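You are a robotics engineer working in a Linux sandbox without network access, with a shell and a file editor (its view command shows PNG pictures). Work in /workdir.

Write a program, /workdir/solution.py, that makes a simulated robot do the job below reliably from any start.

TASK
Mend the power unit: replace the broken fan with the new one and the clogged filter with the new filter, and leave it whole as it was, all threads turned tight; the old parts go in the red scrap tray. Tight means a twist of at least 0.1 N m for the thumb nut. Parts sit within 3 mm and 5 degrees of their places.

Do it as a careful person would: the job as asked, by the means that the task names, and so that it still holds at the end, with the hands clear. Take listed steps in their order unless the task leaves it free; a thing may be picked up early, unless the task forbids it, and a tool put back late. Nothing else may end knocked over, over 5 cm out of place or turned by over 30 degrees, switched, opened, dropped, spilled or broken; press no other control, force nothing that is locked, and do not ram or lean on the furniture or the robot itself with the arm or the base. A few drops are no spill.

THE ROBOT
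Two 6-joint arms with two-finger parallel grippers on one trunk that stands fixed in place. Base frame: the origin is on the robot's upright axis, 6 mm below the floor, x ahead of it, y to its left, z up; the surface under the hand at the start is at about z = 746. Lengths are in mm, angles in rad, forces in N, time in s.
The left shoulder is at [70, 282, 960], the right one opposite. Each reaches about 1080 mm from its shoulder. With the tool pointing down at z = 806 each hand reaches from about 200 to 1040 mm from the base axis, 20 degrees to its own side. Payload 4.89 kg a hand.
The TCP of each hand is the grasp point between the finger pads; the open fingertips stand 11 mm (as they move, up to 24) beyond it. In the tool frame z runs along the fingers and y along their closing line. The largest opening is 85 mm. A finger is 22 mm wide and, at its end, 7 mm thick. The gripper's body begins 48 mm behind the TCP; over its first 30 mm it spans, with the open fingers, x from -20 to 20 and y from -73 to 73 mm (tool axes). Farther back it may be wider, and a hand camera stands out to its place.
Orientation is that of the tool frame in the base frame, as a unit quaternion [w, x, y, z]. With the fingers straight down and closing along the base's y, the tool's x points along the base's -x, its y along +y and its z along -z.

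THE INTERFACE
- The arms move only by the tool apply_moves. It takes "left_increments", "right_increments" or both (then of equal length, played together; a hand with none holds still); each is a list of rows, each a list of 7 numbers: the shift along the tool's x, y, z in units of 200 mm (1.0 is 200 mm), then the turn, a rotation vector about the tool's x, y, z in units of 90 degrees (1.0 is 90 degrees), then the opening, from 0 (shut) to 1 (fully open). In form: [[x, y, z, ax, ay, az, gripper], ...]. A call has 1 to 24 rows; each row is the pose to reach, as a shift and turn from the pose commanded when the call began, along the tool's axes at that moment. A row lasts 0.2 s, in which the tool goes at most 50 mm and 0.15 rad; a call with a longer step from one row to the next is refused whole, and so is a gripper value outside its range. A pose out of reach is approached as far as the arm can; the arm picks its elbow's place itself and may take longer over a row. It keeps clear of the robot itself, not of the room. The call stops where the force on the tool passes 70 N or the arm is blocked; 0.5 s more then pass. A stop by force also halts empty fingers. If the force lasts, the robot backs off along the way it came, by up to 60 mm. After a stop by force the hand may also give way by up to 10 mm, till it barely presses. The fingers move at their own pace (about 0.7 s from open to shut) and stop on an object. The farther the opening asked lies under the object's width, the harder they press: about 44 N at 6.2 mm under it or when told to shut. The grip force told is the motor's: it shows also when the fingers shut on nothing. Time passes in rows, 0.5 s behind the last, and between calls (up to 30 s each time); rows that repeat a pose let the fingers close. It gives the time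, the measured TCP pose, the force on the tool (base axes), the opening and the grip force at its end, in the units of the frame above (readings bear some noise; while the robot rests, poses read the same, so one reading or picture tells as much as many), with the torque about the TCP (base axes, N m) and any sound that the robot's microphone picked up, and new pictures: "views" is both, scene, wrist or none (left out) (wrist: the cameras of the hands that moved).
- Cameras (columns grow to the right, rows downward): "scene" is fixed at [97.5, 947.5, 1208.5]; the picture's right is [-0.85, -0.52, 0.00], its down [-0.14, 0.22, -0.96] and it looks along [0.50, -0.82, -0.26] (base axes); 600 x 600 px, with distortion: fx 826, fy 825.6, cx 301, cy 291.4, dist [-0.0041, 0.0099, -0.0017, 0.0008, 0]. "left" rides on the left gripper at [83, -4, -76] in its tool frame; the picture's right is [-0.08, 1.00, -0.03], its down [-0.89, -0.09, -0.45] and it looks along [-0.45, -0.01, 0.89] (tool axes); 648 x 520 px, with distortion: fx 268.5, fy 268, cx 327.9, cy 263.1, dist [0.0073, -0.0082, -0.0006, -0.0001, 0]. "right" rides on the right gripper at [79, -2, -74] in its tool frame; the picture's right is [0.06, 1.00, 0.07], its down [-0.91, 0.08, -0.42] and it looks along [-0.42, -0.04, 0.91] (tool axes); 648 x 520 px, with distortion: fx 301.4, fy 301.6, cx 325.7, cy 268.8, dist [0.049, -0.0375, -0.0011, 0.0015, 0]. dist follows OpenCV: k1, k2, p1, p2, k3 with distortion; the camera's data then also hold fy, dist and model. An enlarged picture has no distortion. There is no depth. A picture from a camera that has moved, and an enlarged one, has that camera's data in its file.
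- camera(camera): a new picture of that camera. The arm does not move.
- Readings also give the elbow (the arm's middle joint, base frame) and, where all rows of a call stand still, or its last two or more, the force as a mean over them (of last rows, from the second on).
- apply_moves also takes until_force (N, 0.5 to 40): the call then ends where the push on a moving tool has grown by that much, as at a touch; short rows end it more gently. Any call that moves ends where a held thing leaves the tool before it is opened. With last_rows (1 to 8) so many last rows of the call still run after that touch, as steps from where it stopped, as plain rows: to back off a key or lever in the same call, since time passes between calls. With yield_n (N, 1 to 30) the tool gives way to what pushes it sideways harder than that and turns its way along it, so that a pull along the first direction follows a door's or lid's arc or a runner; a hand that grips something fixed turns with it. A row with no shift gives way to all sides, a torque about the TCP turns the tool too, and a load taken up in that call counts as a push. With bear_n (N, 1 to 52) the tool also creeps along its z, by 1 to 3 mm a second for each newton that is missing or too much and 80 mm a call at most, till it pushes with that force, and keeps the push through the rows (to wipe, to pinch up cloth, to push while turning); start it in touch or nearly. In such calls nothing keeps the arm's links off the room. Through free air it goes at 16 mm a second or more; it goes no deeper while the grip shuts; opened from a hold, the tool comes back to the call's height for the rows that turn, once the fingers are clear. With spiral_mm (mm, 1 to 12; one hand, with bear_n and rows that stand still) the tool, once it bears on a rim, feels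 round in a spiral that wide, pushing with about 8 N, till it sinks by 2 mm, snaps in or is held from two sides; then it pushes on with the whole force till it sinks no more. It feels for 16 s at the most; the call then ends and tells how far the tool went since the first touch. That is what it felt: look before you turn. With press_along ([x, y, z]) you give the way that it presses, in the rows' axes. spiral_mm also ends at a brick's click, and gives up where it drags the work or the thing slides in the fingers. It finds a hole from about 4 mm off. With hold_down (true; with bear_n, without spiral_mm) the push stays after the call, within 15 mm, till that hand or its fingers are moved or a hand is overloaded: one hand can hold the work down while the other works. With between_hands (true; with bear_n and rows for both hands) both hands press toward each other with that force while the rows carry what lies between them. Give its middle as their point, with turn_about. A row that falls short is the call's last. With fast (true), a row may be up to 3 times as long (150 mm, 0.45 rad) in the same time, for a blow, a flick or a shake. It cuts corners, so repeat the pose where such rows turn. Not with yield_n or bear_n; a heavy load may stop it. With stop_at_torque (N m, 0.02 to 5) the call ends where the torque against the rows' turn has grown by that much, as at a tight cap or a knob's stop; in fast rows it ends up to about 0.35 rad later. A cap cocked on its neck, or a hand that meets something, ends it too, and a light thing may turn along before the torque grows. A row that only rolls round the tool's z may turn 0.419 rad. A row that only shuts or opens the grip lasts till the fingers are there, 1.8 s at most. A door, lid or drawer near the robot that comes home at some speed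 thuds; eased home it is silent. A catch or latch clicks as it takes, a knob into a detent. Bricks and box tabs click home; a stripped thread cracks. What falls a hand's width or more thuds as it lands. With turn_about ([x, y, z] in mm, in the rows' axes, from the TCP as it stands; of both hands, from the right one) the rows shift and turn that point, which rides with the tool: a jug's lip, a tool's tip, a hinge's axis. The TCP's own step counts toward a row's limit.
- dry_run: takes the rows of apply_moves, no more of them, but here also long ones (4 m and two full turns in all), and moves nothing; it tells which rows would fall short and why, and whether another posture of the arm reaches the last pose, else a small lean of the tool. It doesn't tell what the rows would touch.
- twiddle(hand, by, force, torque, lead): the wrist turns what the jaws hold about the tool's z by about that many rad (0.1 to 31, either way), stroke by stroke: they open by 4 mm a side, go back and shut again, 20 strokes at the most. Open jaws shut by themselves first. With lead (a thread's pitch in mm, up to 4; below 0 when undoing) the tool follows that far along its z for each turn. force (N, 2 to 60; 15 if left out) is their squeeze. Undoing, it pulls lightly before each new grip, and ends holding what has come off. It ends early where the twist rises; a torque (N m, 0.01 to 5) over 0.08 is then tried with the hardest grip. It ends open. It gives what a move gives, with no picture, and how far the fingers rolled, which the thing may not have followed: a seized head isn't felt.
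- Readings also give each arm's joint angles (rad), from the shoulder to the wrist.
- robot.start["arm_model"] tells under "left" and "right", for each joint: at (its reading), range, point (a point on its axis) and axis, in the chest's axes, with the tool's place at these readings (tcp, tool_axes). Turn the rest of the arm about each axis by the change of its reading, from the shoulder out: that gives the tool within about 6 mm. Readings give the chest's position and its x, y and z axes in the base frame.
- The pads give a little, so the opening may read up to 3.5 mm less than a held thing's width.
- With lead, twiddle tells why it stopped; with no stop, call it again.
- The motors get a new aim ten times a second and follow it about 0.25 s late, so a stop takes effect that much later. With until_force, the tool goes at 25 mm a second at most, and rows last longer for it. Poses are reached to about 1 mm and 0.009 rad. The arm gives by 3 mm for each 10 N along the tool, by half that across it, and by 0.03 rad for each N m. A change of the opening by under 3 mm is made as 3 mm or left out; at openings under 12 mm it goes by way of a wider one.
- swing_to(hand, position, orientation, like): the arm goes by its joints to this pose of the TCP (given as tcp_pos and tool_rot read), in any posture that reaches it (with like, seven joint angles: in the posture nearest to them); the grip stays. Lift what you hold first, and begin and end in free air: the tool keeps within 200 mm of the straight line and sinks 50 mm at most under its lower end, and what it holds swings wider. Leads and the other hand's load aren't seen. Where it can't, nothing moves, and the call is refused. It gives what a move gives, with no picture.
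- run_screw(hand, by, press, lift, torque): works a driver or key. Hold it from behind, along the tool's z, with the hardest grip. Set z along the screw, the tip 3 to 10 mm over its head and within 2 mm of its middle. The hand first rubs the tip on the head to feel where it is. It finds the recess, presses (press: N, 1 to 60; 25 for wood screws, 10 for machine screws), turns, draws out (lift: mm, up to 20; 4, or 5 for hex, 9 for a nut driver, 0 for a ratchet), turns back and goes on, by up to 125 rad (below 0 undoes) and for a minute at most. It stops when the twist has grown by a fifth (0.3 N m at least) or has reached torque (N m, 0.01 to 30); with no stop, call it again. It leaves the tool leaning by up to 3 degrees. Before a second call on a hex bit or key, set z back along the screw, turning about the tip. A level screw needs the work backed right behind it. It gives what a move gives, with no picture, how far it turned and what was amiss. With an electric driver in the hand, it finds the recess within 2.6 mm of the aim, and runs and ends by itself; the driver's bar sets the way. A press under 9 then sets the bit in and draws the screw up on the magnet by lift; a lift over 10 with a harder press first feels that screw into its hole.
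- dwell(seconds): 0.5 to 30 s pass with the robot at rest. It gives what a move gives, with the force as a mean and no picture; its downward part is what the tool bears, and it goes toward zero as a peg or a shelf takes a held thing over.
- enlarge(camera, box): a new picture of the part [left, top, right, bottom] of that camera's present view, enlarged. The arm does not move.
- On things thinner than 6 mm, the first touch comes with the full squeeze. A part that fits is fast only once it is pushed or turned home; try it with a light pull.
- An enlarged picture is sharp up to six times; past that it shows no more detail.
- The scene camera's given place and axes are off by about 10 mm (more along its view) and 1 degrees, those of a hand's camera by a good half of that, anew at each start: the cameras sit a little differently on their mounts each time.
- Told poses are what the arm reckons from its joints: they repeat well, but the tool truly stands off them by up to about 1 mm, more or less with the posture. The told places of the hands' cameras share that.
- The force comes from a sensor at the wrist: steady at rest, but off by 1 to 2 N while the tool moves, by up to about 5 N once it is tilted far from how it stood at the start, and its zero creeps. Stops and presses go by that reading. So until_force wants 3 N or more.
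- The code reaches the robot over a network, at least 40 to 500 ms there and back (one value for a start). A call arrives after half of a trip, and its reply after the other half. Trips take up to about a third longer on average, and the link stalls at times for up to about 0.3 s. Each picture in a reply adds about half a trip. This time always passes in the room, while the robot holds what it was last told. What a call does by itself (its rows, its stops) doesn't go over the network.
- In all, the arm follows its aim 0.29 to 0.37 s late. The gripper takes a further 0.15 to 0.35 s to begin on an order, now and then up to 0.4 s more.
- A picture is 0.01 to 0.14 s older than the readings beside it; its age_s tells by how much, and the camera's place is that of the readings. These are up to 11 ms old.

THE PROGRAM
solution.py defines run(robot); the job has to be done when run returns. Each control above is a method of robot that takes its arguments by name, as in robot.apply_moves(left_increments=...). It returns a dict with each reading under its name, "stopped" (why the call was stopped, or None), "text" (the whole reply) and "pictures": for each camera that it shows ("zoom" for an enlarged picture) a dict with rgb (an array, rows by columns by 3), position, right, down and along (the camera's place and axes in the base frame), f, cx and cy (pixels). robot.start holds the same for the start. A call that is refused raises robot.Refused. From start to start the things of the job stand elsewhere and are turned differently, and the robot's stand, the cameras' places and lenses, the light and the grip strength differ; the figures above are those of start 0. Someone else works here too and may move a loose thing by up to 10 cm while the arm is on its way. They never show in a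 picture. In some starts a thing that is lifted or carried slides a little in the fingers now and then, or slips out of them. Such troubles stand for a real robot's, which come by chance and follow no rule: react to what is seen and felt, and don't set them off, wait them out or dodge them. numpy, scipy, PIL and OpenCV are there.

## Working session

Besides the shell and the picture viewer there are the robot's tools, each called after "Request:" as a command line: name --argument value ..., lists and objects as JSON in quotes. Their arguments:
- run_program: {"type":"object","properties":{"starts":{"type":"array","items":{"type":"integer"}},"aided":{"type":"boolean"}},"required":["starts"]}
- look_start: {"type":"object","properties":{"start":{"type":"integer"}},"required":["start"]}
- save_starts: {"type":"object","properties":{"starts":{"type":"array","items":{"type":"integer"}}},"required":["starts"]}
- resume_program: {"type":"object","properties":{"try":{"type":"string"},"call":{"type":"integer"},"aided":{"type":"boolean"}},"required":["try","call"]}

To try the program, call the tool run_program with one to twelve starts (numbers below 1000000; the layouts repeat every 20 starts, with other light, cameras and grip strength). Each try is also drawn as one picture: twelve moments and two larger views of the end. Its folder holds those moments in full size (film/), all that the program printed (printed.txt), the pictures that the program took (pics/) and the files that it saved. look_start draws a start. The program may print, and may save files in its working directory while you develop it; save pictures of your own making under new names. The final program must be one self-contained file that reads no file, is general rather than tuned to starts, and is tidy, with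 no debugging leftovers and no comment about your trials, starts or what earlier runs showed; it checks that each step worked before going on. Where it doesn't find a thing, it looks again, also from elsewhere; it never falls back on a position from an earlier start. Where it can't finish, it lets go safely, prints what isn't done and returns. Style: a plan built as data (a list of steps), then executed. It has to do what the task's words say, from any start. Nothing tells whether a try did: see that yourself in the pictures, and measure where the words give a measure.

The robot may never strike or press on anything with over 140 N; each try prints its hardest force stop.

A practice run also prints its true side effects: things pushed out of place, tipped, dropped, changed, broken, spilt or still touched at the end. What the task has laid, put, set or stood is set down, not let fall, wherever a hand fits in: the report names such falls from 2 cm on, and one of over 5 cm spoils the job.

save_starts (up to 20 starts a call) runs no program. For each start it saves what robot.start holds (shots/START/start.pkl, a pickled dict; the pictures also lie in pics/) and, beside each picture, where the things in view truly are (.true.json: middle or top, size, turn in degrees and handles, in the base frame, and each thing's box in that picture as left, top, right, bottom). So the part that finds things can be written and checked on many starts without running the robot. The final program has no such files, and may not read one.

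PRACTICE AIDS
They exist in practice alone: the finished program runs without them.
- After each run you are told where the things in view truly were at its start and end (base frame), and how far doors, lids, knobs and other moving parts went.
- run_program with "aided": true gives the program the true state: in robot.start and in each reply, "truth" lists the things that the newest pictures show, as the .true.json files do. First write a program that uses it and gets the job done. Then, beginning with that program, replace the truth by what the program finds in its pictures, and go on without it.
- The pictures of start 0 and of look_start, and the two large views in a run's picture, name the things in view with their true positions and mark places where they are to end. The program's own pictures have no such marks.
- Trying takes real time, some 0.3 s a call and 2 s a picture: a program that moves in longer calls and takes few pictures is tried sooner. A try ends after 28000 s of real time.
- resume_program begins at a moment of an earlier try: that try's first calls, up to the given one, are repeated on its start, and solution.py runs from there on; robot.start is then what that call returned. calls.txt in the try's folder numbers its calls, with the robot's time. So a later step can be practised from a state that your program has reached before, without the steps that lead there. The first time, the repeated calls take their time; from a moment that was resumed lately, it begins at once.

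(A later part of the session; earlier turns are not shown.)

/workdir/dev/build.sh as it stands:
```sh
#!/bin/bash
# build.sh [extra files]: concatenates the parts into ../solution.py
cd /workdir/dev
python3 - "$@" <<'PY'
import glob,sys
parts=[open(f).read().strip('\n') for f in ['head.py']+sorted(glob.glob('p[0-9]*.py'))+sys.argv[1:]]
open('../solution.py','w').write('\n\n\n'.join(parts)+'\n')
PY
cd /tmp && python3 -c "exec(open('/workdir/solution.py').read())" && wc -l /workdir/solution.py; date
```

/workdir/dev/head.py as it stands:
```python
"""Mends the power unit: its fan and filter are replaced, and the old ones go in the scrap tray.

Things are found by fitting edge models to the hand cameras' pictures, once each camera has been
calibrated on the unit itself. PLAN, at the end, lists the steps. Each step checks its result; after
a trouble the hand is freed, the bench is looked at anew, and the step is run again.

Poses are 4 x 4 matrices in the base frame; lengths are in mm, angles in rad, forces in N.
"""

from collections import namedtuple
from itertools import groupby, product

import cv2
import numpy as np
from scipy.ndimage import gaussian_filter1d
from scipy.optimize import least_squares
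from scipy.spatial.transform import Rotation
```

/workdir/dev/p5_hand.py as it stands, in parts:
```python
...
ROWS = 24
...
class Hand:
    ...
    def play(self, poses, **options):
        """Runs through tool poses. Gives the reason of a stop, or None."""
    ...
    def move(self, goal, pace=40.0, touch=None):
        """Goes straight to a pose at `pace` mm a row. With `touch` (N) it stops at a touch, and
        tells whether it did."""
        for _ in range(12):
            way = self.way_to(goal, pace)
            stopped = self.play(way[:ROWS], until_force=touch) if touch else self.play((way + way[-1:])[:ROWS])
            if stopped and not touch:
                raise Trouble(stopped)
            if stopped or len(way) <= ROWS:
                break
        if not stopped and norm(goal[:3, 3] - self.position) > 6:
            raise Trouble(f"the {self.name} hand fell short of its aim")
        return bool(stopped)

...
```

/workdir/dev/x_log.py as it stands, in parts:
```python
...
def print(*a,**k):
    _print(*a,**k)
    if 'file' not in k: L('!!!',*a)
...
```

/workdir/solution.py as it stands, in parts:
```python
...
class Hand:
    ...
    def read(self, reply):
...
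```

```bash
cd /workdir && sed -n 1290,1690p solution.py
```

```text
            hand.take(thing)
        else:
            thing.lost = True
            raise Trouble(f"the fingers missed the {thing.name}")
        thing.surroundings, thing.tried_grips = None, []
        self.lift_clear()

    def unwedged(self, plate):
        """A plate's pose, levelled upward if it hangs aslant with a hole on a stud."""
        holes = hole_places(2.0) * self.scale
        places = moved(plate.pose, holes)
        gaps = np.min([norm((places - self.on_unit(*stud)[:3, 3])[:, :2]) for stud in STUDS], 0)
        if gaps.min() > 4 or not 0.03 < tilt_of(plate.pose) < STEEPEST:
            return plate.pose
        hole = gaps.argmin()
        return level([*places[hole, :2], places[:, 2].max()], yaw_of(plate.pose)) @ shift(*-holes[hole])

    def lift_clear(self):
        """Lifts the held part off the studs, or off what it lies on. One that is caught is let go."""
        hand, thing = self.hand, self.hand.load
        pose, lift = thing.pose if thing.is_nut else self.unwedged(thing), 12
        if thing.middle[2] > self.unit_middle()[2]:
            lift = max(self.on_unit(z=STUD_TOP)[2, 3] + 5 - thing.lowest(pose), 3)
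        for above in [lift] if pose is thing.pose else [0, lift]:
            if hand.move(self.tool_for(pose, above), pace=4, touch=8):
                thing.lost = True
                self.back_off()
                raise Trouble(f"the {thing.name} is caught on something")

    def set_right(self, thing):
        """Lays a fallen part on a free place, a quarter turn nearer to upright where a hand can do
        that, or else with its top toward the robot."""
        def goals_at(tilt, yaws):
            return [thing.rested(place, turn(z=yaw) @ turn(y=tilt)) for yaw in (yaws if tilt else yaws[:3])]

        if thing.is_nut:
            thing.pose = thing.pose @ turn(z=np.arctan2(thing.pose[2, 1], thing.pose[2, 0]))
        place, choice = self.free_place(thing), None
        tilt = np.ceil((tilt_of(thing.pose) - STEEPEST) / (np.pi / 2)) * np.pi / 2
        if tilt:
            goals = goals_at(tilt - np.pi / 2, np.arange(12) * np.pi / 6)
            choice = self.choose_grip(thing, goals, self.turning_grips(thing, goals[0]), 5)
        for yaws in ([np.pi], [2.2, -2.2]):
            if not choice:
                goals = goals_at(tilt, yaws)
                choice = self.choose_grip(thing, goals, self.loose_grips(thing), 5)
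        if not choice:
            thing.lost = True
            raise Trouble(f"no hand can get at the {thing.name}")
        self.pick_up(thing, *choice)
        self.set_down(goals)

    def fetch(self, thing, goals):
        """Picks a part up so that it can be put at one of its goals."""
        for _ in range(7):
            choice = tilt_of(thing.pose) < STEEPEST and self.choose_grip(thing, goals, self.grips(thing))
            if choice:
                self.pick_up(thing, *choice)
                return
            self.set_right(thing)
        raise Trouble(f"the {thing.name} doesn't come upright")

    def unscrew(self, nut):
        hand = self.hand
        depth = (inverse(hand.pose) @ nut.pose)[2, 3]
        for squeeze in 4 * [NUT_SQUEEZE] + 4 * [2 * NUT_SQUEEZE]:
            hand.twiddle(by=-31, lead=-THREAD_PITCH, force=squeeze)
            if hand.squeeze > 5 and abs(hand.width - nut.width) < 3.6:
                nut.pose = hand.pose @ shift(z=depth) @ DOWN
                hand.take(nut)
                return
        nut.lost = True
        raise Trouble(f"the {nut.name} doesn't come off")

    def aim(self, goals):
        """The handiest of the held part's goals; None where none can be reached."""
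        cost, goal = self.best_goal(self.hand, self.hand.load, self.hand.load_in_tool, goals, 5)
        return goal if cost < np.inf else None

    def aim_anyhow(self, goals):
        """A goal, or else the pose in which the part comes down on one with the tool upright."""
        goal, thing = self.aim(goals), self.hand.load
        if goal is not None:
            return goal
        pose = shift(*goals[0][:3, 3]) @ DOWN @ self.hand.load_in_tool
        return shift(z=goals[0][2, 3] - thing.lowest(pose)) @ pose

    def tool_for(self, goal, above=0.0):
        return shift(z=above) @ goal @ inverse(self.hand.load_in_tool)

    def carry(self, goal):
        """Takes the load to above a goal, in steps as low as the things on the way allow."""
        hand, thing = self.hand, self.hand.load
        tool, obstacles, lowest = self.tool_for(goal), self.obstacles(thing), CARRYING_HEIGHTS[0]
        bulk = moved(hand.load_in_tool, grid(*np.linspace(*thing.box()[1:], 6).T))
        points = np.vstack([*hand.outline(hand.width), bulk])

        def lifted(pose, height):
            return shift(z=self.table + height - thing.lowest(pose @ hand.load_in_tool)) @ pose

        def least_height(pose):
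            return max([lowest] + [higher for height, higher in zip(CARRYING_HEIGHTS, CARRYING_HEIGHTS[1:])
                                   if clearance(moved(lifted(pose, height), points), obstacles).min() < 9])

        if abs(hand.yaw) > 2.5:
            hand.move(level(hand.position + 5 * UP, heading(tool)) @ DOWN)
        way = [hand.pose, *hand.way_to(tool, 6)]
        heights = [least_height(pose) for pose in way]
        for height, stretch in groupby(range(len(way) - 1), lambda k: max(heights[k:k + 2])):
            stretch = list(stretch)
            for k in (stretch[0], stretch[-1] + 1):
                pose = hand.within_reach(lifted(way[k], height))
                if min(height, thing.lowest(thing.pose) - self.table) < lowest + 10:
                    hand.creep(pose)
                else:
                    hand.move(pose, pace=20)

    def back_off(self):
        hand = self.hand
        hand.let_go()
        hand.move(hand.within_reach(hand.pose @ shift(z=-45)), pace=12)

    def set_down(self, goals):
        """Lowers the held part at one of its goals till it touches, and measures where it lies."""
        hand, thing = self.hand, self.hand.load
        self.carry(self.aim_anyhow(goals))
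        self.measure_load()
        goal = self.aim_anyhow(goals)
        hand.creep(self.tool_for(goal, 30))
        touched = (hand.move(self.tool_for(goal, 6), pace=5, touch=4)
                   or hand.move(self.tool_for(goal, -10), pace=1.2, touch=3.5))
        if not touched or thing.pose[2, 3] > goal[2, 3] + 7:
            raise Trouble(f"the {thing.name} doesn't come to rest at its place")
        thing.pose = goal
        self.back_off()
        if not self.is_there(thing):
            self.find(thing)

    def table_goals(self, thing):
        return [level(self.free_place(thing), yaw) for yaw in (0, 0.5, 1.0)]

    def tray_goals(self, thing):
        floor = at_height(self.tray, self.table + TRAY_FLOOR)
        goals = [floor @ shift(x=side * self.tray_size[0] * 0.215) for side in (-1, 1)]
        others = [other.middle for other in self.placed(thing)] + [self.unit_middle()]
        room = [norm((others - goal[:3, 3])[:, :2]).min() for goal in goals]
        return [goal for goal, gap in zip(goals, room) if gap >= min(max(room), 1.45 * thing.width)]

    def stud_tips(self, thing):
        """The held part's pose at the tips of the studs."""
        goal = self.aim([self.on_unit(*thing.seat)])
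        if goal is None:
            raise Trouble(f"the {thing.name} can't be fitted as it is held")
        return at_height(goal, self.on_unit(z=STUD_TOP)[2, 3])

    def put_on_studs(self, depth):
        """Lowers the held part over the studs by `depth` mm. Where it lands on their tips, it is
        lifted, measured anew and tried a step to the side."""
        hand, thing = self.hand, self.hand.load
        self.carry(self.stud_tips(thing))
        for step in 0.7 * np.array([(0, 0), (0, 0), (0, 0), (1, 0), (-1, 0), (0, 1), (0, -1)]):
            hand.creep(self.tool_for(self.stud_tips(thing), 14))
            self.track_unit()
            allowed = (2.0, 0.06) if thing.is_nut else (9.0, 0.25)
            if not self.measure_load() or np.greater(hand.slide(), allowed).any():
                raise Trouble(f"the {thing.name} has slid in the fingers")
            goal = shift(*step) @ self.stud_tips(thing)
            hand.move(self.tool_for(goal, 6), pace=1.5, touch=3.5)
            for push in (4, 8):
                hand.move(self.tool_for(goal, -depth), pace=0.8, touch=push)
                if thing.pose[2, 3] < goal[2, 3] - 2.8:
                    return
            hand.move(shift(z=6) @ hand.pose, pace=4)
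        raise Trouble(f"the {thing.name} doesn't go over the studs")

    def slide_unit(self, way):
        """Slides the whole unit along the base's x, held by the sides of guard and filter."""
        self.use_nearest(self.on_unit()[:3, 3], loyalty=0)
        self.visit_unit()
        hand, width = self.hand, PLATE_WIDTH * self.scale
        place = self.on_unit(z=STACK_TOP - 1.7 * PLATE_HEIGHT)[:3, 3]
        tool = level(place, wrapped(yaw_of(self.unit), np.pi / 2)) @ DOWN @ shift(z=-tip_depth(width))
        hand.creep(hand.within_reach(tool @ shift(x=25, z=-55)))
        hand.creep(tool)
        if not hand.close_on(width):
            raise Trouble("the fingers missed the power unit")
        start = hand.pose
        blocked = hand.move(shift(x=way) @ start, pace=3, touch=28)
        self.drawn -= hand.position[0] - start[0, 3]
        self.unit_is_at(shift(*(hand.position - start[:3, 3])[:2]) @ self.unit)
        hand.set_opening(FULL_OPENING)
        hand.creep(hand.within_reach(hand.pose @ shift(x=25, z=-55)))
        self.visit_unit()
        if blocked:
            raise Trouble("the power unit doesn't slide")

    # ------------------------------------------------ the steps

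    def located(self, name):
        thing = self.things[name]
        if thing.lost:
            self.find(thing)
        return thing

    def survey(self):
        """Finds the unit, calibrates both cameras on it, and finds the tray and the new parts."""
        if not self.things:
            self.find_unit()
            self.map_room()
            scales = []
            for hand in sorted(self.hands, key=lambda hand: hand is not self.hand):
                self.use(hand)
                scales.append(self.calibrate_camera())
            self.scale = float(np.mean(scales))
            for name, part in PARTS.items():
                thing = self.things[name] = Thing(name, part, self.scale)
                if not name.startswith("new"):
                    thing.pose, thing.lost = self.on_unit(*part.seat), False
        self.find_tray()
        for name in PARTS:
            self.located(name)

    def bring_within_reach(self):
        """Draws the unit a little nearer where the far nut lies at the arms' full stretch."""
        spare = min(max(hand.spare_reach(shift(z=27) @ self.on_unit(*stud, STACK_TOP) @ DOWN)
                        for hand in self.hands) for stud in STUDS)
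        way = min(42 - spare, LONGEST_DRAW - self.drawn)
        if spare < 25 and way > 4:
            self.slide_unit(-way)

    def put_unit_back(self):
        if self.drawn > 4:
            self.slide_unit(self.drawn)

    def lay_aside(self, name):
        thing = self.located(name)
        if thing.middle[2] > self.table + TRAY_RIM or self.is_over_tray(thing.middle):
            self.fetch(thing, self.table_goals(thing))
            self.set_down(self.table_goals(thing))

    def is_scrapped(self, name):
        self.find_tray()
        thing = self.located(name)
        return (self.is_over_tray(thing.middle, thing.width / 2)
                and thing.middle[2] < self.table + TRAY_RIM + 3)

    def scrap(self, name):
        if not self.is_scrapped(name):
            thing = self.things[name]
            self.fetch(thing, self.tray_goals(thing))
            self.set_down(self.tray_goals(thing))
            if not self.is_scrapped(name):
                raise Trouble(f"the {name} isn't in the scrap tray")

    def is_seated(self, thing):
        return self.is_on_studs(thing) and abs(thing.pose[2, 3] - self.on_unit(*thing.seat)[2, 3]) < 1.8

    def mount(self, name):
        thing = self.located(name)
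        if self.is_seated(thing):
            return
        self.fetch(thing, [self.on_unit(*thing.seat)])
        self.put_on_studs(5)
        hand, height = self.hand, self.on_unit(*thing.seat)[2, 3]
        for push in (5, 10, 15):
            hand.move(shift(z=height - thing.pose[2, 3] - 4) @ hand.pose, pace=2, touch=push)
            if thing.pose[2, 3] < height + 3:
                break
        else:
            raise Trouble(f"the {name} jams on the studs")
        self.back_off()
        self.track_unit()
        self.measure(thing)
        if not self.is_seated(thing):
            raise Trouble(f"the {name} isn't in its seat")

    def screw_on(self, name):
        nut = self.located(name)
        self.fetch(nut, [self.on_unit(*nut.seat)])
        self.put_on_studs(8)
        hand = self.hand
        centred = level([*self.on_unit(*nut.seat)[:2, 3], hand.position[2]], heading(hand.pose)) @ DOWN
        if norm(centred[:3, 3] - hand.position) > 0.8 or tilt_of(hand.pose @ DOWN) > 0.015:
            self.back_off()
            hand.creep(shift(z=20) @ centred)
            hand.creep(centred)
        for _ in range(7):
            stopped = hand.twiddle(by=31, lead=THREAD_PITCH, force=NUT_SQUEEZE, torque=NUT_TORQUE)
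            if stopped:
                break
        nut.pose = self.on_unit(*nut.seat)
        self.back_off()
        self.visit_unit()
        self.measure(nut)
        if "torque" not in stopped or not self.is_seated(nut):
            raise Trouble(f"the {name} doesn't get tight on the guard")

    def withdraw(self):
        for hand in sorted(self.hands, key=lambda hand: hand is not self.hand):
            self.rest(hand)

    # ------------------------------------------------ after a trouble

    def free_hand(self):
        hand = self.hand
        if hand.load:
            self.lift_clear()
            self.map_room()
            self.set_down(self.table_goals(hand.load))
        elif hand.position[2] < self.travel_height - 5:
            self.back_off()

    def recover(self):
        """Frees the hand, and looks anew where the unit and the tray are."""
        self.free_hand()
        if self.things:
            self.use_nearest(self.unit_middle())
            try:
                self.visit_unit()
            except Trouble:
                self.find_unit()
                self.visit_unit()
            self.map_room()
            self.find_tray()

    def lower_load(self):
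        """Lets go of what is still held, on whatever lies below it."""
        if self.hand.load:
            self.hand.move(at_height(self.hand.pose, self.table), pace=4, touch=4)
            self.back_off()

    def give_up(self, troubles):
        for action in (self.free_hand, self.lower_load, self.withdraw):
            try:
                action()
            except troubles as trouble:
                print(f"letting go: {trouble}")


# The tilts at which a part may rest, by kind. Guard and filters are alike on both faces.
THIN = [(0, 0.22, 0.42), (0.9, 0.65, 1.15), (np.pi / 2,)]
THICK = THIN + [(np.pi, 2.85), (2.25, 2.5, 2.0)]
ROUND = [(0, 0.3), (0.82, 0.6), (np.pi / 2,), (np.pi,)]

Part = namedtuple("Part", "shape seat width height margin tilts")
FAN, FAN_SEAT = (PLATE_WIDTH, FAN_HEIGHT, 4.0, THICK), (0, 0, CASE_HEIGHT)
PLATE, FILTER_SEAT = (PLATE_WIDTH, PLATE_HEIGHT, 1.4, THIN), (0, 0, CASE_HEIGHT + FAN_HEIGHT)
NUT = NUT_WIDTH, NUT_HEIGHT, 2.5, ROUND
PARTS = {
    "broken fan": Part(fan_shape("brown", "black", "brown"), FAN_SEAT, *FAN),
    "clogged filter": Part(filter_shape("brown"), FILTER_SEAT, *PLATE),
    "fan guard": Part(guard_shape(), (0, 0, STACK_TOP - PLATE_HEIGHT), *PLATE),
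    "near thumb nut": Part(nut_shape(), (*STUDS[0], STACK_TOP), *NUT),
    "far thumb nut": Part(nut_shape(), (*STUDS[1], STACK_TOP), *NUT),
    "new fan": Part(fan_shape("black", "blue", "white"), FAN_SEAT, *FAN),
    "new filter": Part(filter_shape("white"), FILTER_SEAT, *PLATE),
}

PLAN = [
    ("look over the bench", Repair.survey),
    ("have the power unit within reach", Repair.bring_within_reach),
    ("take off the near thumb nut", Repair.lay_aside, "near thumb nut"),
    ("take off the far thumb nut", Repair.lay_aside, "far thumb nut"),
    ("take off the fan guard", Repair.lay_aside, "fan guard"),
    ("put the clogged filter in the scrap tray", Repair.scrap, "clogged filter"),
    ("put the broken fan in the scrap tray", Repair.scrap, "broken fan"),
    ("fit the new fan", Repair.mount, "new fan"),
    ("fit the new filter", Repair.mount, "new filter"),
    ("fit the fan guard", Repair.mount, "fan guard"),
    ("screw on the far thumb nut", Repair.screw_on, "far thumb nut"),
    ("screw on the near thumb nut", Repair.screw_on, "near thumb nut"),
    ("have the power unit where it stood", Repair.put_unit_back),
    ("see that the clogged filter is still in the scrap tray", Repair.scrap, "clogged filter"),
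    ("see that the broken fan is still in the scrap tray", Repair.scrap, "broken fan"),
    ("take the hands clear", Repair.withdraw),
]
TRIES = 8


def run(robot):
    job, troubles = Repair(robot), (Trouble, robot.Refused)
    for number, (title, action, *arguments) in enumerate(PLAN):
        for attempt in range(TRIES):
            try:
                if attempt:
                    job.recover()
                action(job, *arguments)
                break
            except troubles as trouble:
                print(f"{title}: {trouble}")
        else:
            job.give_up(troubles)
            print("Not done:", "; ".join(step[0] for step in PLAN[number:]))
            return
    print("The power unit is mended.")
```

```bash
cd /workdir && ls runs/019_start303; for d in runs/019_*; do echo $d; grep -i "twiddle" $d/log.txt | grep -i "torque" | grep -iv "None" | cut -c1-330 | tail -3; done
```

```text
calls.txt
film
film.png
fit_0006.jpg
fit_0016.jpg
fit_0018.jpg
fit_0020.jpg
fit_0022.jpg
fit_0024.jpg
fit_0026.jpg
fit_0035.jpg
fit_0037.jpg
fit_0039.jpg
fit_0041.jpg
fit_0043.jpg
fit_0045.jpg
fit_0052.jpg
fit_0054.jpg
fit_0057.jpg
fit_0059.jpg
fit_0061.jpg
fit_0069.jpg
fit_0071.jpg
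fit_0074.jpg
fit_0089.jpg
fit_0095.jpg
fit_0098.jpg
fit_0101.jpg
fit_0115.jpg
fit_0121.jpg
fit_0124.jpg
fit_0127.jpg
fit_0139.jpg
fit_0145.jpg
fit_0151.jpg
fit_0154.jpg
fit_0166.jpg
fit_0172.jpg
fit_0179.jpg
fit_0182.jpg
fit_0194.jpg
fit_0200.jpg
fit_0207.jpg
fit_0220.jpg
fit_0221.jpg
fit_0227.jpg
fit_0228.jpg
fit_0232.jpg
fit_0245.jpg
fit_0246.jpg
fit_0252.jpg
fit_0253.jpg
fit_0257.jpg
fit_0270.jpg
fit_0271.jpg
fit_0277.jpg
fit_0285.jpg
fit_0286.jpg
fit_0287.jpg
fit_0288.jpg
fit_0289.jpg
fit_0293.jpg
fit_0295.jpg
fit_0298.jpg
fit_0311.jpg
fit_0312.jpg
fit_0322.jpg
fit_0323.jpg
fit_0326.jpg
fit_0339.jpg
fit_0340.jpg
fit_0350.jpg
fit_0351.jpg
fit_0353.jpg
fit_0361.jpg
fits.pkl
log.txt
pics
printed.txt
solution.py
runs/019_start300
#297 t939 l twiddle<screw_on [846.1  -2.2 862. ] y-12.6 t0.8 F [ 0.3 -0.3  0. ] w 22.0 0.1 fingers rolled: 12.601 | strokes: 7 | stopped: the twist at the wrist rose to the torque asked for
#323 t1117 l twiddle<screw_on [827.7  47.3 862.8] y-10.1 t1.1 F [-0.5 -0.5 -0.3] w 22.0 0.0 fingers rolled: 12.601 | strokes: 7 | stopped: the twist at the wrist rose to the torque asked for
runs/019_start301
#348 t1143 l twiddle<screw_on [622.9  -1.  849.9] y-100.0 t0.5 F [-0.7  0.4  2. ] w 22.1 0.2 fingers rolled: 8.622 | strokes: 5 | stopped: the twist at the wrist rose to the torque asked for
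#375 t1372 l twiddle<screw_on [581.3  33.5 846.8] y-97.5 t1.2 F [0.  0.3 1.4] w 22.1 0.0 fingers rolled: 8.517 | strokes: 6 | stopped: the twist at the wrist rose to the torque asked for
runs/019_start303
#318 t1051 r twiddle<screw_on [863.8 -58.8 851.1] y-52.3 t1.1 F [0.4 0.5 2. ] w 22.0 0.1 fingers rolled: 5.585 | strokes: 4 | stopped: the twist at the wrist rose to the torque asked for
#346 t1259 r twiddle<screw_on [830.6 -16.4 849.8] y-47.0 t0.7 F [0.6 0.4 1.7] w 23.2 0.1 fingers rolled: 5.358 | strokes: 4 | stopped: the twist at the wrist rose to the torque asked for
runs/019_start304
#299 t1172 r twiddle<screw_on [833.2  -0.1 850.8] y28.8 t1.3 F [-0.7  0.   0.7] w 22.3 0.0 fingers rolled: 7.348 | strokes: 6 | stopped: the twist at the wrist rose to the torque asked for
#330 t1406 r twiddle<screw_on [779.4  15.4 851.3] y31.2 t0.6 F [-0.8  0.9  0.4] w 22.3 0.1 fingers rolled: 7.33 | strokes: 6 | stopped: the twist at the wrist rose to the torque asked for
runs/019_start306
#295 t934 l twiddle<screw_on [519.1  26.3 846.8] y-1.6 t1.0 F [ 0.4 -1.9  0.1] w 22.1 0.1 fingers rolled: 1.047 | strokes: 2 | stopped: the twist at the wrist rose to the torque asked for
#339 t1152 l twiddle<screw_on [487.1  69.3 847. ] y-11.3 t0.6 F [ 0.8 -1.9 -0.3] w 22.1 0.0 fingers rolled: 0.908 | strokes: 2 | stopped: the twist at the wrist rose to the torque asked for
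runs/019_start307
#285 t966 l twiddle<screw_on [600.2 212.6 857.1] y-20.3 t0.6 F [-1.1  0.  -0.1] w 22.1 0.1 fingers rolled: 4.625 | strokes: 5 | stopped: the twist at the wrist rose to the torque asked for
#316 t1175 l twiddle<screw_on [549.  228.1 853.6] y-1.7 t1.4 F [-1.5  0.3  0.2] w 22.1 0.1 fingers rolled: 4.189 | strokes: 4 | stopped: the twist at the wrist rose to the torque asked for
runs/019_start308
#309 t1086 l twiddle<screw_on [559.5 167.4 847. ] y-73.5 t0.5 F [-0.4 -0.3 -0.7] w 21.6 0.1 fingers rolled: 11.868 | strokes: 6 | stopped: the twist at the wrist rose to the torque asked for
#336 t1318 l twiddle<screw_on [525.8 210.1 850.8] y-71.0 t1.0 F [-0.3 -0.2 -0.5] w 21.6 0.1 fingers rolled: 11.851 | strokes: 7 | stopped: the twist at the wrist rose to the torque asked for
runs/019_start310
#301 t1127 r twiddle<screw_on [836.1  -3.2 865.7] y-29.1 t1.4 F [0.  0.  0.6] w 22.1 0.1 fingers rolled: 5.131 | strokes: 5 | stopped: the twist at the wrist rose to the torque asked for
#333 t1353 l twiddle<screw_on [808.7  44.8 863.3] y-63.3 t0.7 F [ 0.4 -0.7  0.3] w 22.7 0.1 fingers rolled: 5.131 | strokes: 4 | stopped: the twist at the wrist rose to the torque asked for
runs/019_start313
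#294 t1016 r twiddle<screw_on [666.1  44.2 862.4] y-4.5 t0.5 F [ 0.   0.1 -1.1] w 24.8 0.0 fingers rolled: 14.382 | strokes: 7 | stopped: the twist at the wrist rose to the torque asked for
#320 t1194 r twiddle<screw_on [619.1  76.6 862.3] y-27.7 t1.0 F [-0.1  0.  -1. ] w 24.8 0.0 fingers rolled: 14.94 | strokes: 7 | stopped: the twist at the wrist rose to the torque asked for
runs/019_start316
#312 t1088 l twiddle<screw_on [841.9  17.1 859.6] y-66.3 t0.3 F [-0.5  0.4 -1.5] w 22.1 0.1 fingers rolled: 5.131 | strokes: 4 | stopped: the twist at the wrist rose to the torque asked for
#339 t1302 l twiddle<screw_on [809.6  60.8 858.8] y-82.5 t0.6 F [ 0.1  0.1 -1.5] w 22.8 0.1 fingers rolled: 5.568 | strokes: 5 | stopped: the twist at the wrist rose to the torque asked for
runs/019_start317
#291 t1152 r twiddle<screw_on [743.3 -55.9 865.9] y-11.1 t1.3 F [ 0.3 -0.3  0. ] w 24.0 0.1 fingers rolled: 7.784 | strokes: 5 | stopped: the twist at the wrist rose to the torque asked for
#318 t1376 r twiddle<screw_on [710.9 -11.1 866.1] y-9.9 t1.1 F [0.3 0.2 0.5] w 23.2 0.0 fingers rolled: 8.186 | strokes: 5 | stopped: the twist at the wrist rose to the torque asked for
runs/019_start319
#290 t1027 l twiddle<screw_on [601.8  59.3 860.4] y-57.2 t0.3 F [ 0.3 -0.1  0.9] w 23.6 0.1 fingers rolled: 2.007 | strokes: 3 | stopped: the twist at the wrist rose to the torque asked for
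#317 t1224 l twiddle<screw_on [561.5  96.1 862.3] y-105.1 t0.3 F [-0.2  0.   0.4] w 23.6 0.0 fingers rolled: 1.379 | strokes: 3 | stopped: the twist at the wrist rose to the torque asked for
```

```bash
cd /workdir && cat dev/x_log.py; python3 -m pyflakes solution.py; awk '{ if (length($0)>110) print FILENAME": "FNR": "length($0) }' solution.py; python3 - <<'E'
import ast,re
src=open('/workdir/solution.py').read()
t=ast.parse(src)
names=[]
for n in ast.walk(t):
    if isinstance(n,(ast.FunctionDef,ast.ClassDef)): names.append(n.name)
for n in t.body:
    if isinstance(n,ast.Assign):
        for x in ast.walk(n.targets[0]):
            if isinstance(x,ast.Name): names.append(x.id)
for n in names:
    if len(re.findall(r'\b'+n+r'\b',src))<2: print('unused',n)
E
```

```text
# ======== dev logging (not in the final program)
import pickle, traceback, sys, time as _time
_log=open('log.txt','w'); _fits=[]; _S={'n':0,'clock':0,'truth':[]}
np.set_printoptions(precision=1,suppress=True,linewidth=200)
def L(*a): print(*a,file=_log,flush=True)
def _who(k=2):
    out=[];f=sys._getframe(k)
    while f:
        n=f.f_code.co_name
        if f.f_globals is globals() and n not in ('run','_run','play','<genexpr>','<listcomp>','call','w','attempt'): out.append(n)
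        f=f.f_back
    return '<'.join(out[:3])
def _ps(T): return '%s y%.1f t%.1f'%(T[:3,3],np.degrees(yaw_of(T)),np.degrees(tilt_of(T)))
class _R:
    def __init__(s,r): s._r=r; s.start=r.start; s.Refused=r.Refused
    def __getattr__(s,n):
        def call(**kw):
            d=getattr(s._r,n)(**kw); _S['n']+=1
            if d.get('truth'): _S['truth']=d['truth']
            if 'clock' in d and n not in ('camera','enlarge'):
                h=kw.get('hand') or ('left' if 'left_increments' in kw else 'right')
                w,x,y,z=d[h+'_tool_rot']; T=shift(*d[h+'_tcp_pos']); T[:3,:3]=Rotation.from_quat([x,y,z,w]).as_matrix()
                ex=' | '.join(l for l in d['text'].split('\n') if not l.startswith(('left','right','chest','clock'))).replace("the force on the tool changed by as much as was asked","TOUCH").replace("; the commanded pose now lies on the row's line, as far along as the tool got","")
                L('#%d t%.0f %s %s'%(_S['n'],d['clock'],h[0],_who()),_ps(T@DOWN),'F',np.array(d[h+'_contact_force']),'w',d[h+'_grip_width'],d[h+'_grip_force'],ex)
            return d
        return call
def _wrap(owner,name,after):
    f=getattr(owner,name) if owner else globals()[name]
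    def w(*a,**k):
        r=f(*a,**k); after(r,*a,**k); return r
    if owner: setattr(owner,name,w)
    else: globals()[name]=w
def _keep(tag,view,shape,pose,share):
    im=view.rgb.astype(np.uint8).copy(); m=match_edges(view,shape,pose,.4)
    for uv,ok,o in zip(view.project(moved(pose,shape.edges[m.index,:3])),m.found,m.offsets):
        cv2.circle(im,(int(uv[0]*4),int(uv[1]*4)),7,(0,255,0) if ok and abs(o)<max(.25,view.pixel_size(pose[:3,3])) else (255,0,255),-1,cv2.LINE_AA,2)
    cv2.putText(im,'%d %s %.2f'%(_S['n'],tag,share),(5,510),0,.7,(255,255,0),2)
    cv2.imwrite('fit_%04d.jpg'%_S['n'],im[...,::-1],[1,80])
    d=dict(view.__dict__); d['rgb']=cv2.imencode('.png',view.rgb.astype(np.uint8))[1]
    _fits.append(dict(n=_S['n'],tag=tag,view=d,shape=dict(shape.__dict__),pose=pose,share=share))
def _bf(r,view,guesses,*a,**k):
    if _fits and _fits[-1]['n']==_S['n'] and 'recog' in _who(3):
        if quality(r)<_S['q']: return
        _fits.pop()
    _S['q']=quality(r)
    L('   FIT #%d'%_S['n'],_who(3),_ps(r[0]),'share %.2f like %.2f'%r[1:3]); _keep(_who(3),view,guesses[0][0],r[0],r[1])
_wrap(None,'best_fit',_bf)
_wrap(None,'calibrate',lambda r,*a:L('   CAL',r[0][:3,3],np.degrees(rotvec(r[0])),_ps(r[1]),'k %.4f err %.3f'%r[2:]))
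def _tr(t): return [(x['centre'],x['yaw'],x['tilt']) for x in _S['truth'] if 'tilt' in x and x['name'] in t.name]
_wrap(Hand,'zoom',lambda r,*a,**k:_S.update(view=r))
def _ml(r,s,*a,**k):
    t=s.hand.load; q=refine(_S['view'],t.shape,t.pose,np.eye(6)*1e9,(.4,))[1]
    L('   LOAD #%d'%_S['n'],t.name,'in tool',np.round(s.hand.load_in_tool[:3,3],2).tolist(),'axis',np.degrees(s.hand.load_in_tool[:2,2]),'share %.2f'%q,'mid',t.middle,_tr(t)); _keep('load',_S['view'],t.shape,t.pose,q)
_wrap(Bench,'measure_load',_ml)
_wrap(Bench,'recognise',lambda r,s,t,*a,**k:L('   SEEN' if r else '   NOT SEEN',t.name,*((t.middle,_ps(t.pose)) if r else ()),_tr(t)))
_wrap(Bench,'tray_is_at',lambda r,s,p,z:L('   TRAY',_ps(p),z))
_print=print
def print(*a,**k):
    _print(*a,**k)
    if 'file' not in k: L('!!!',*a)
def _step(title,f):
    def w(*a): L('=== STEP',title); return f(*a)
    return w
PLAN=[(t,_step(t,f),*a) for t,f,*a in PLAN]
_run=run
def run(robot):
    try: _run(_R(robot))
    except Exception: L(traceback.format_exc()); _print('CRASH',traceback.format_exc()[-400:])
    pickle.dump(_fits,open('fits.pkl','wb'))
solution.py: 617: 111
unused __add__
python3.13: No module named pyflakes
```

```bash
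cd /workdir/dev && python3 - <<'E'
p='p5_hand.py'
s=open(p).read()
old="""            stopped = self.play(way[:ROWS], until_force=touch) if touch else self.play((way + way[-1:])[:ROWS])
"""
new="""            if touch:
                stopped = self.play(way[:ROWS], until_force=touch)
            else:
                stopped = self.play((way + way[-1:])[:ROWS])
"""
assert old in s
open(p,'w').write(s.replace(old,new))
E
./build.sh && cd .. && python3 -c "import ast;ast.parse(open('solution.py').read())" && grep -c "log.txt\|pickle\|truth" solution.py; cp solution.py dev/final_v1.py
```

```text
1687 /workdir/solution.py
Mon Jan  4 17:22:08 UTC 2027
0
```

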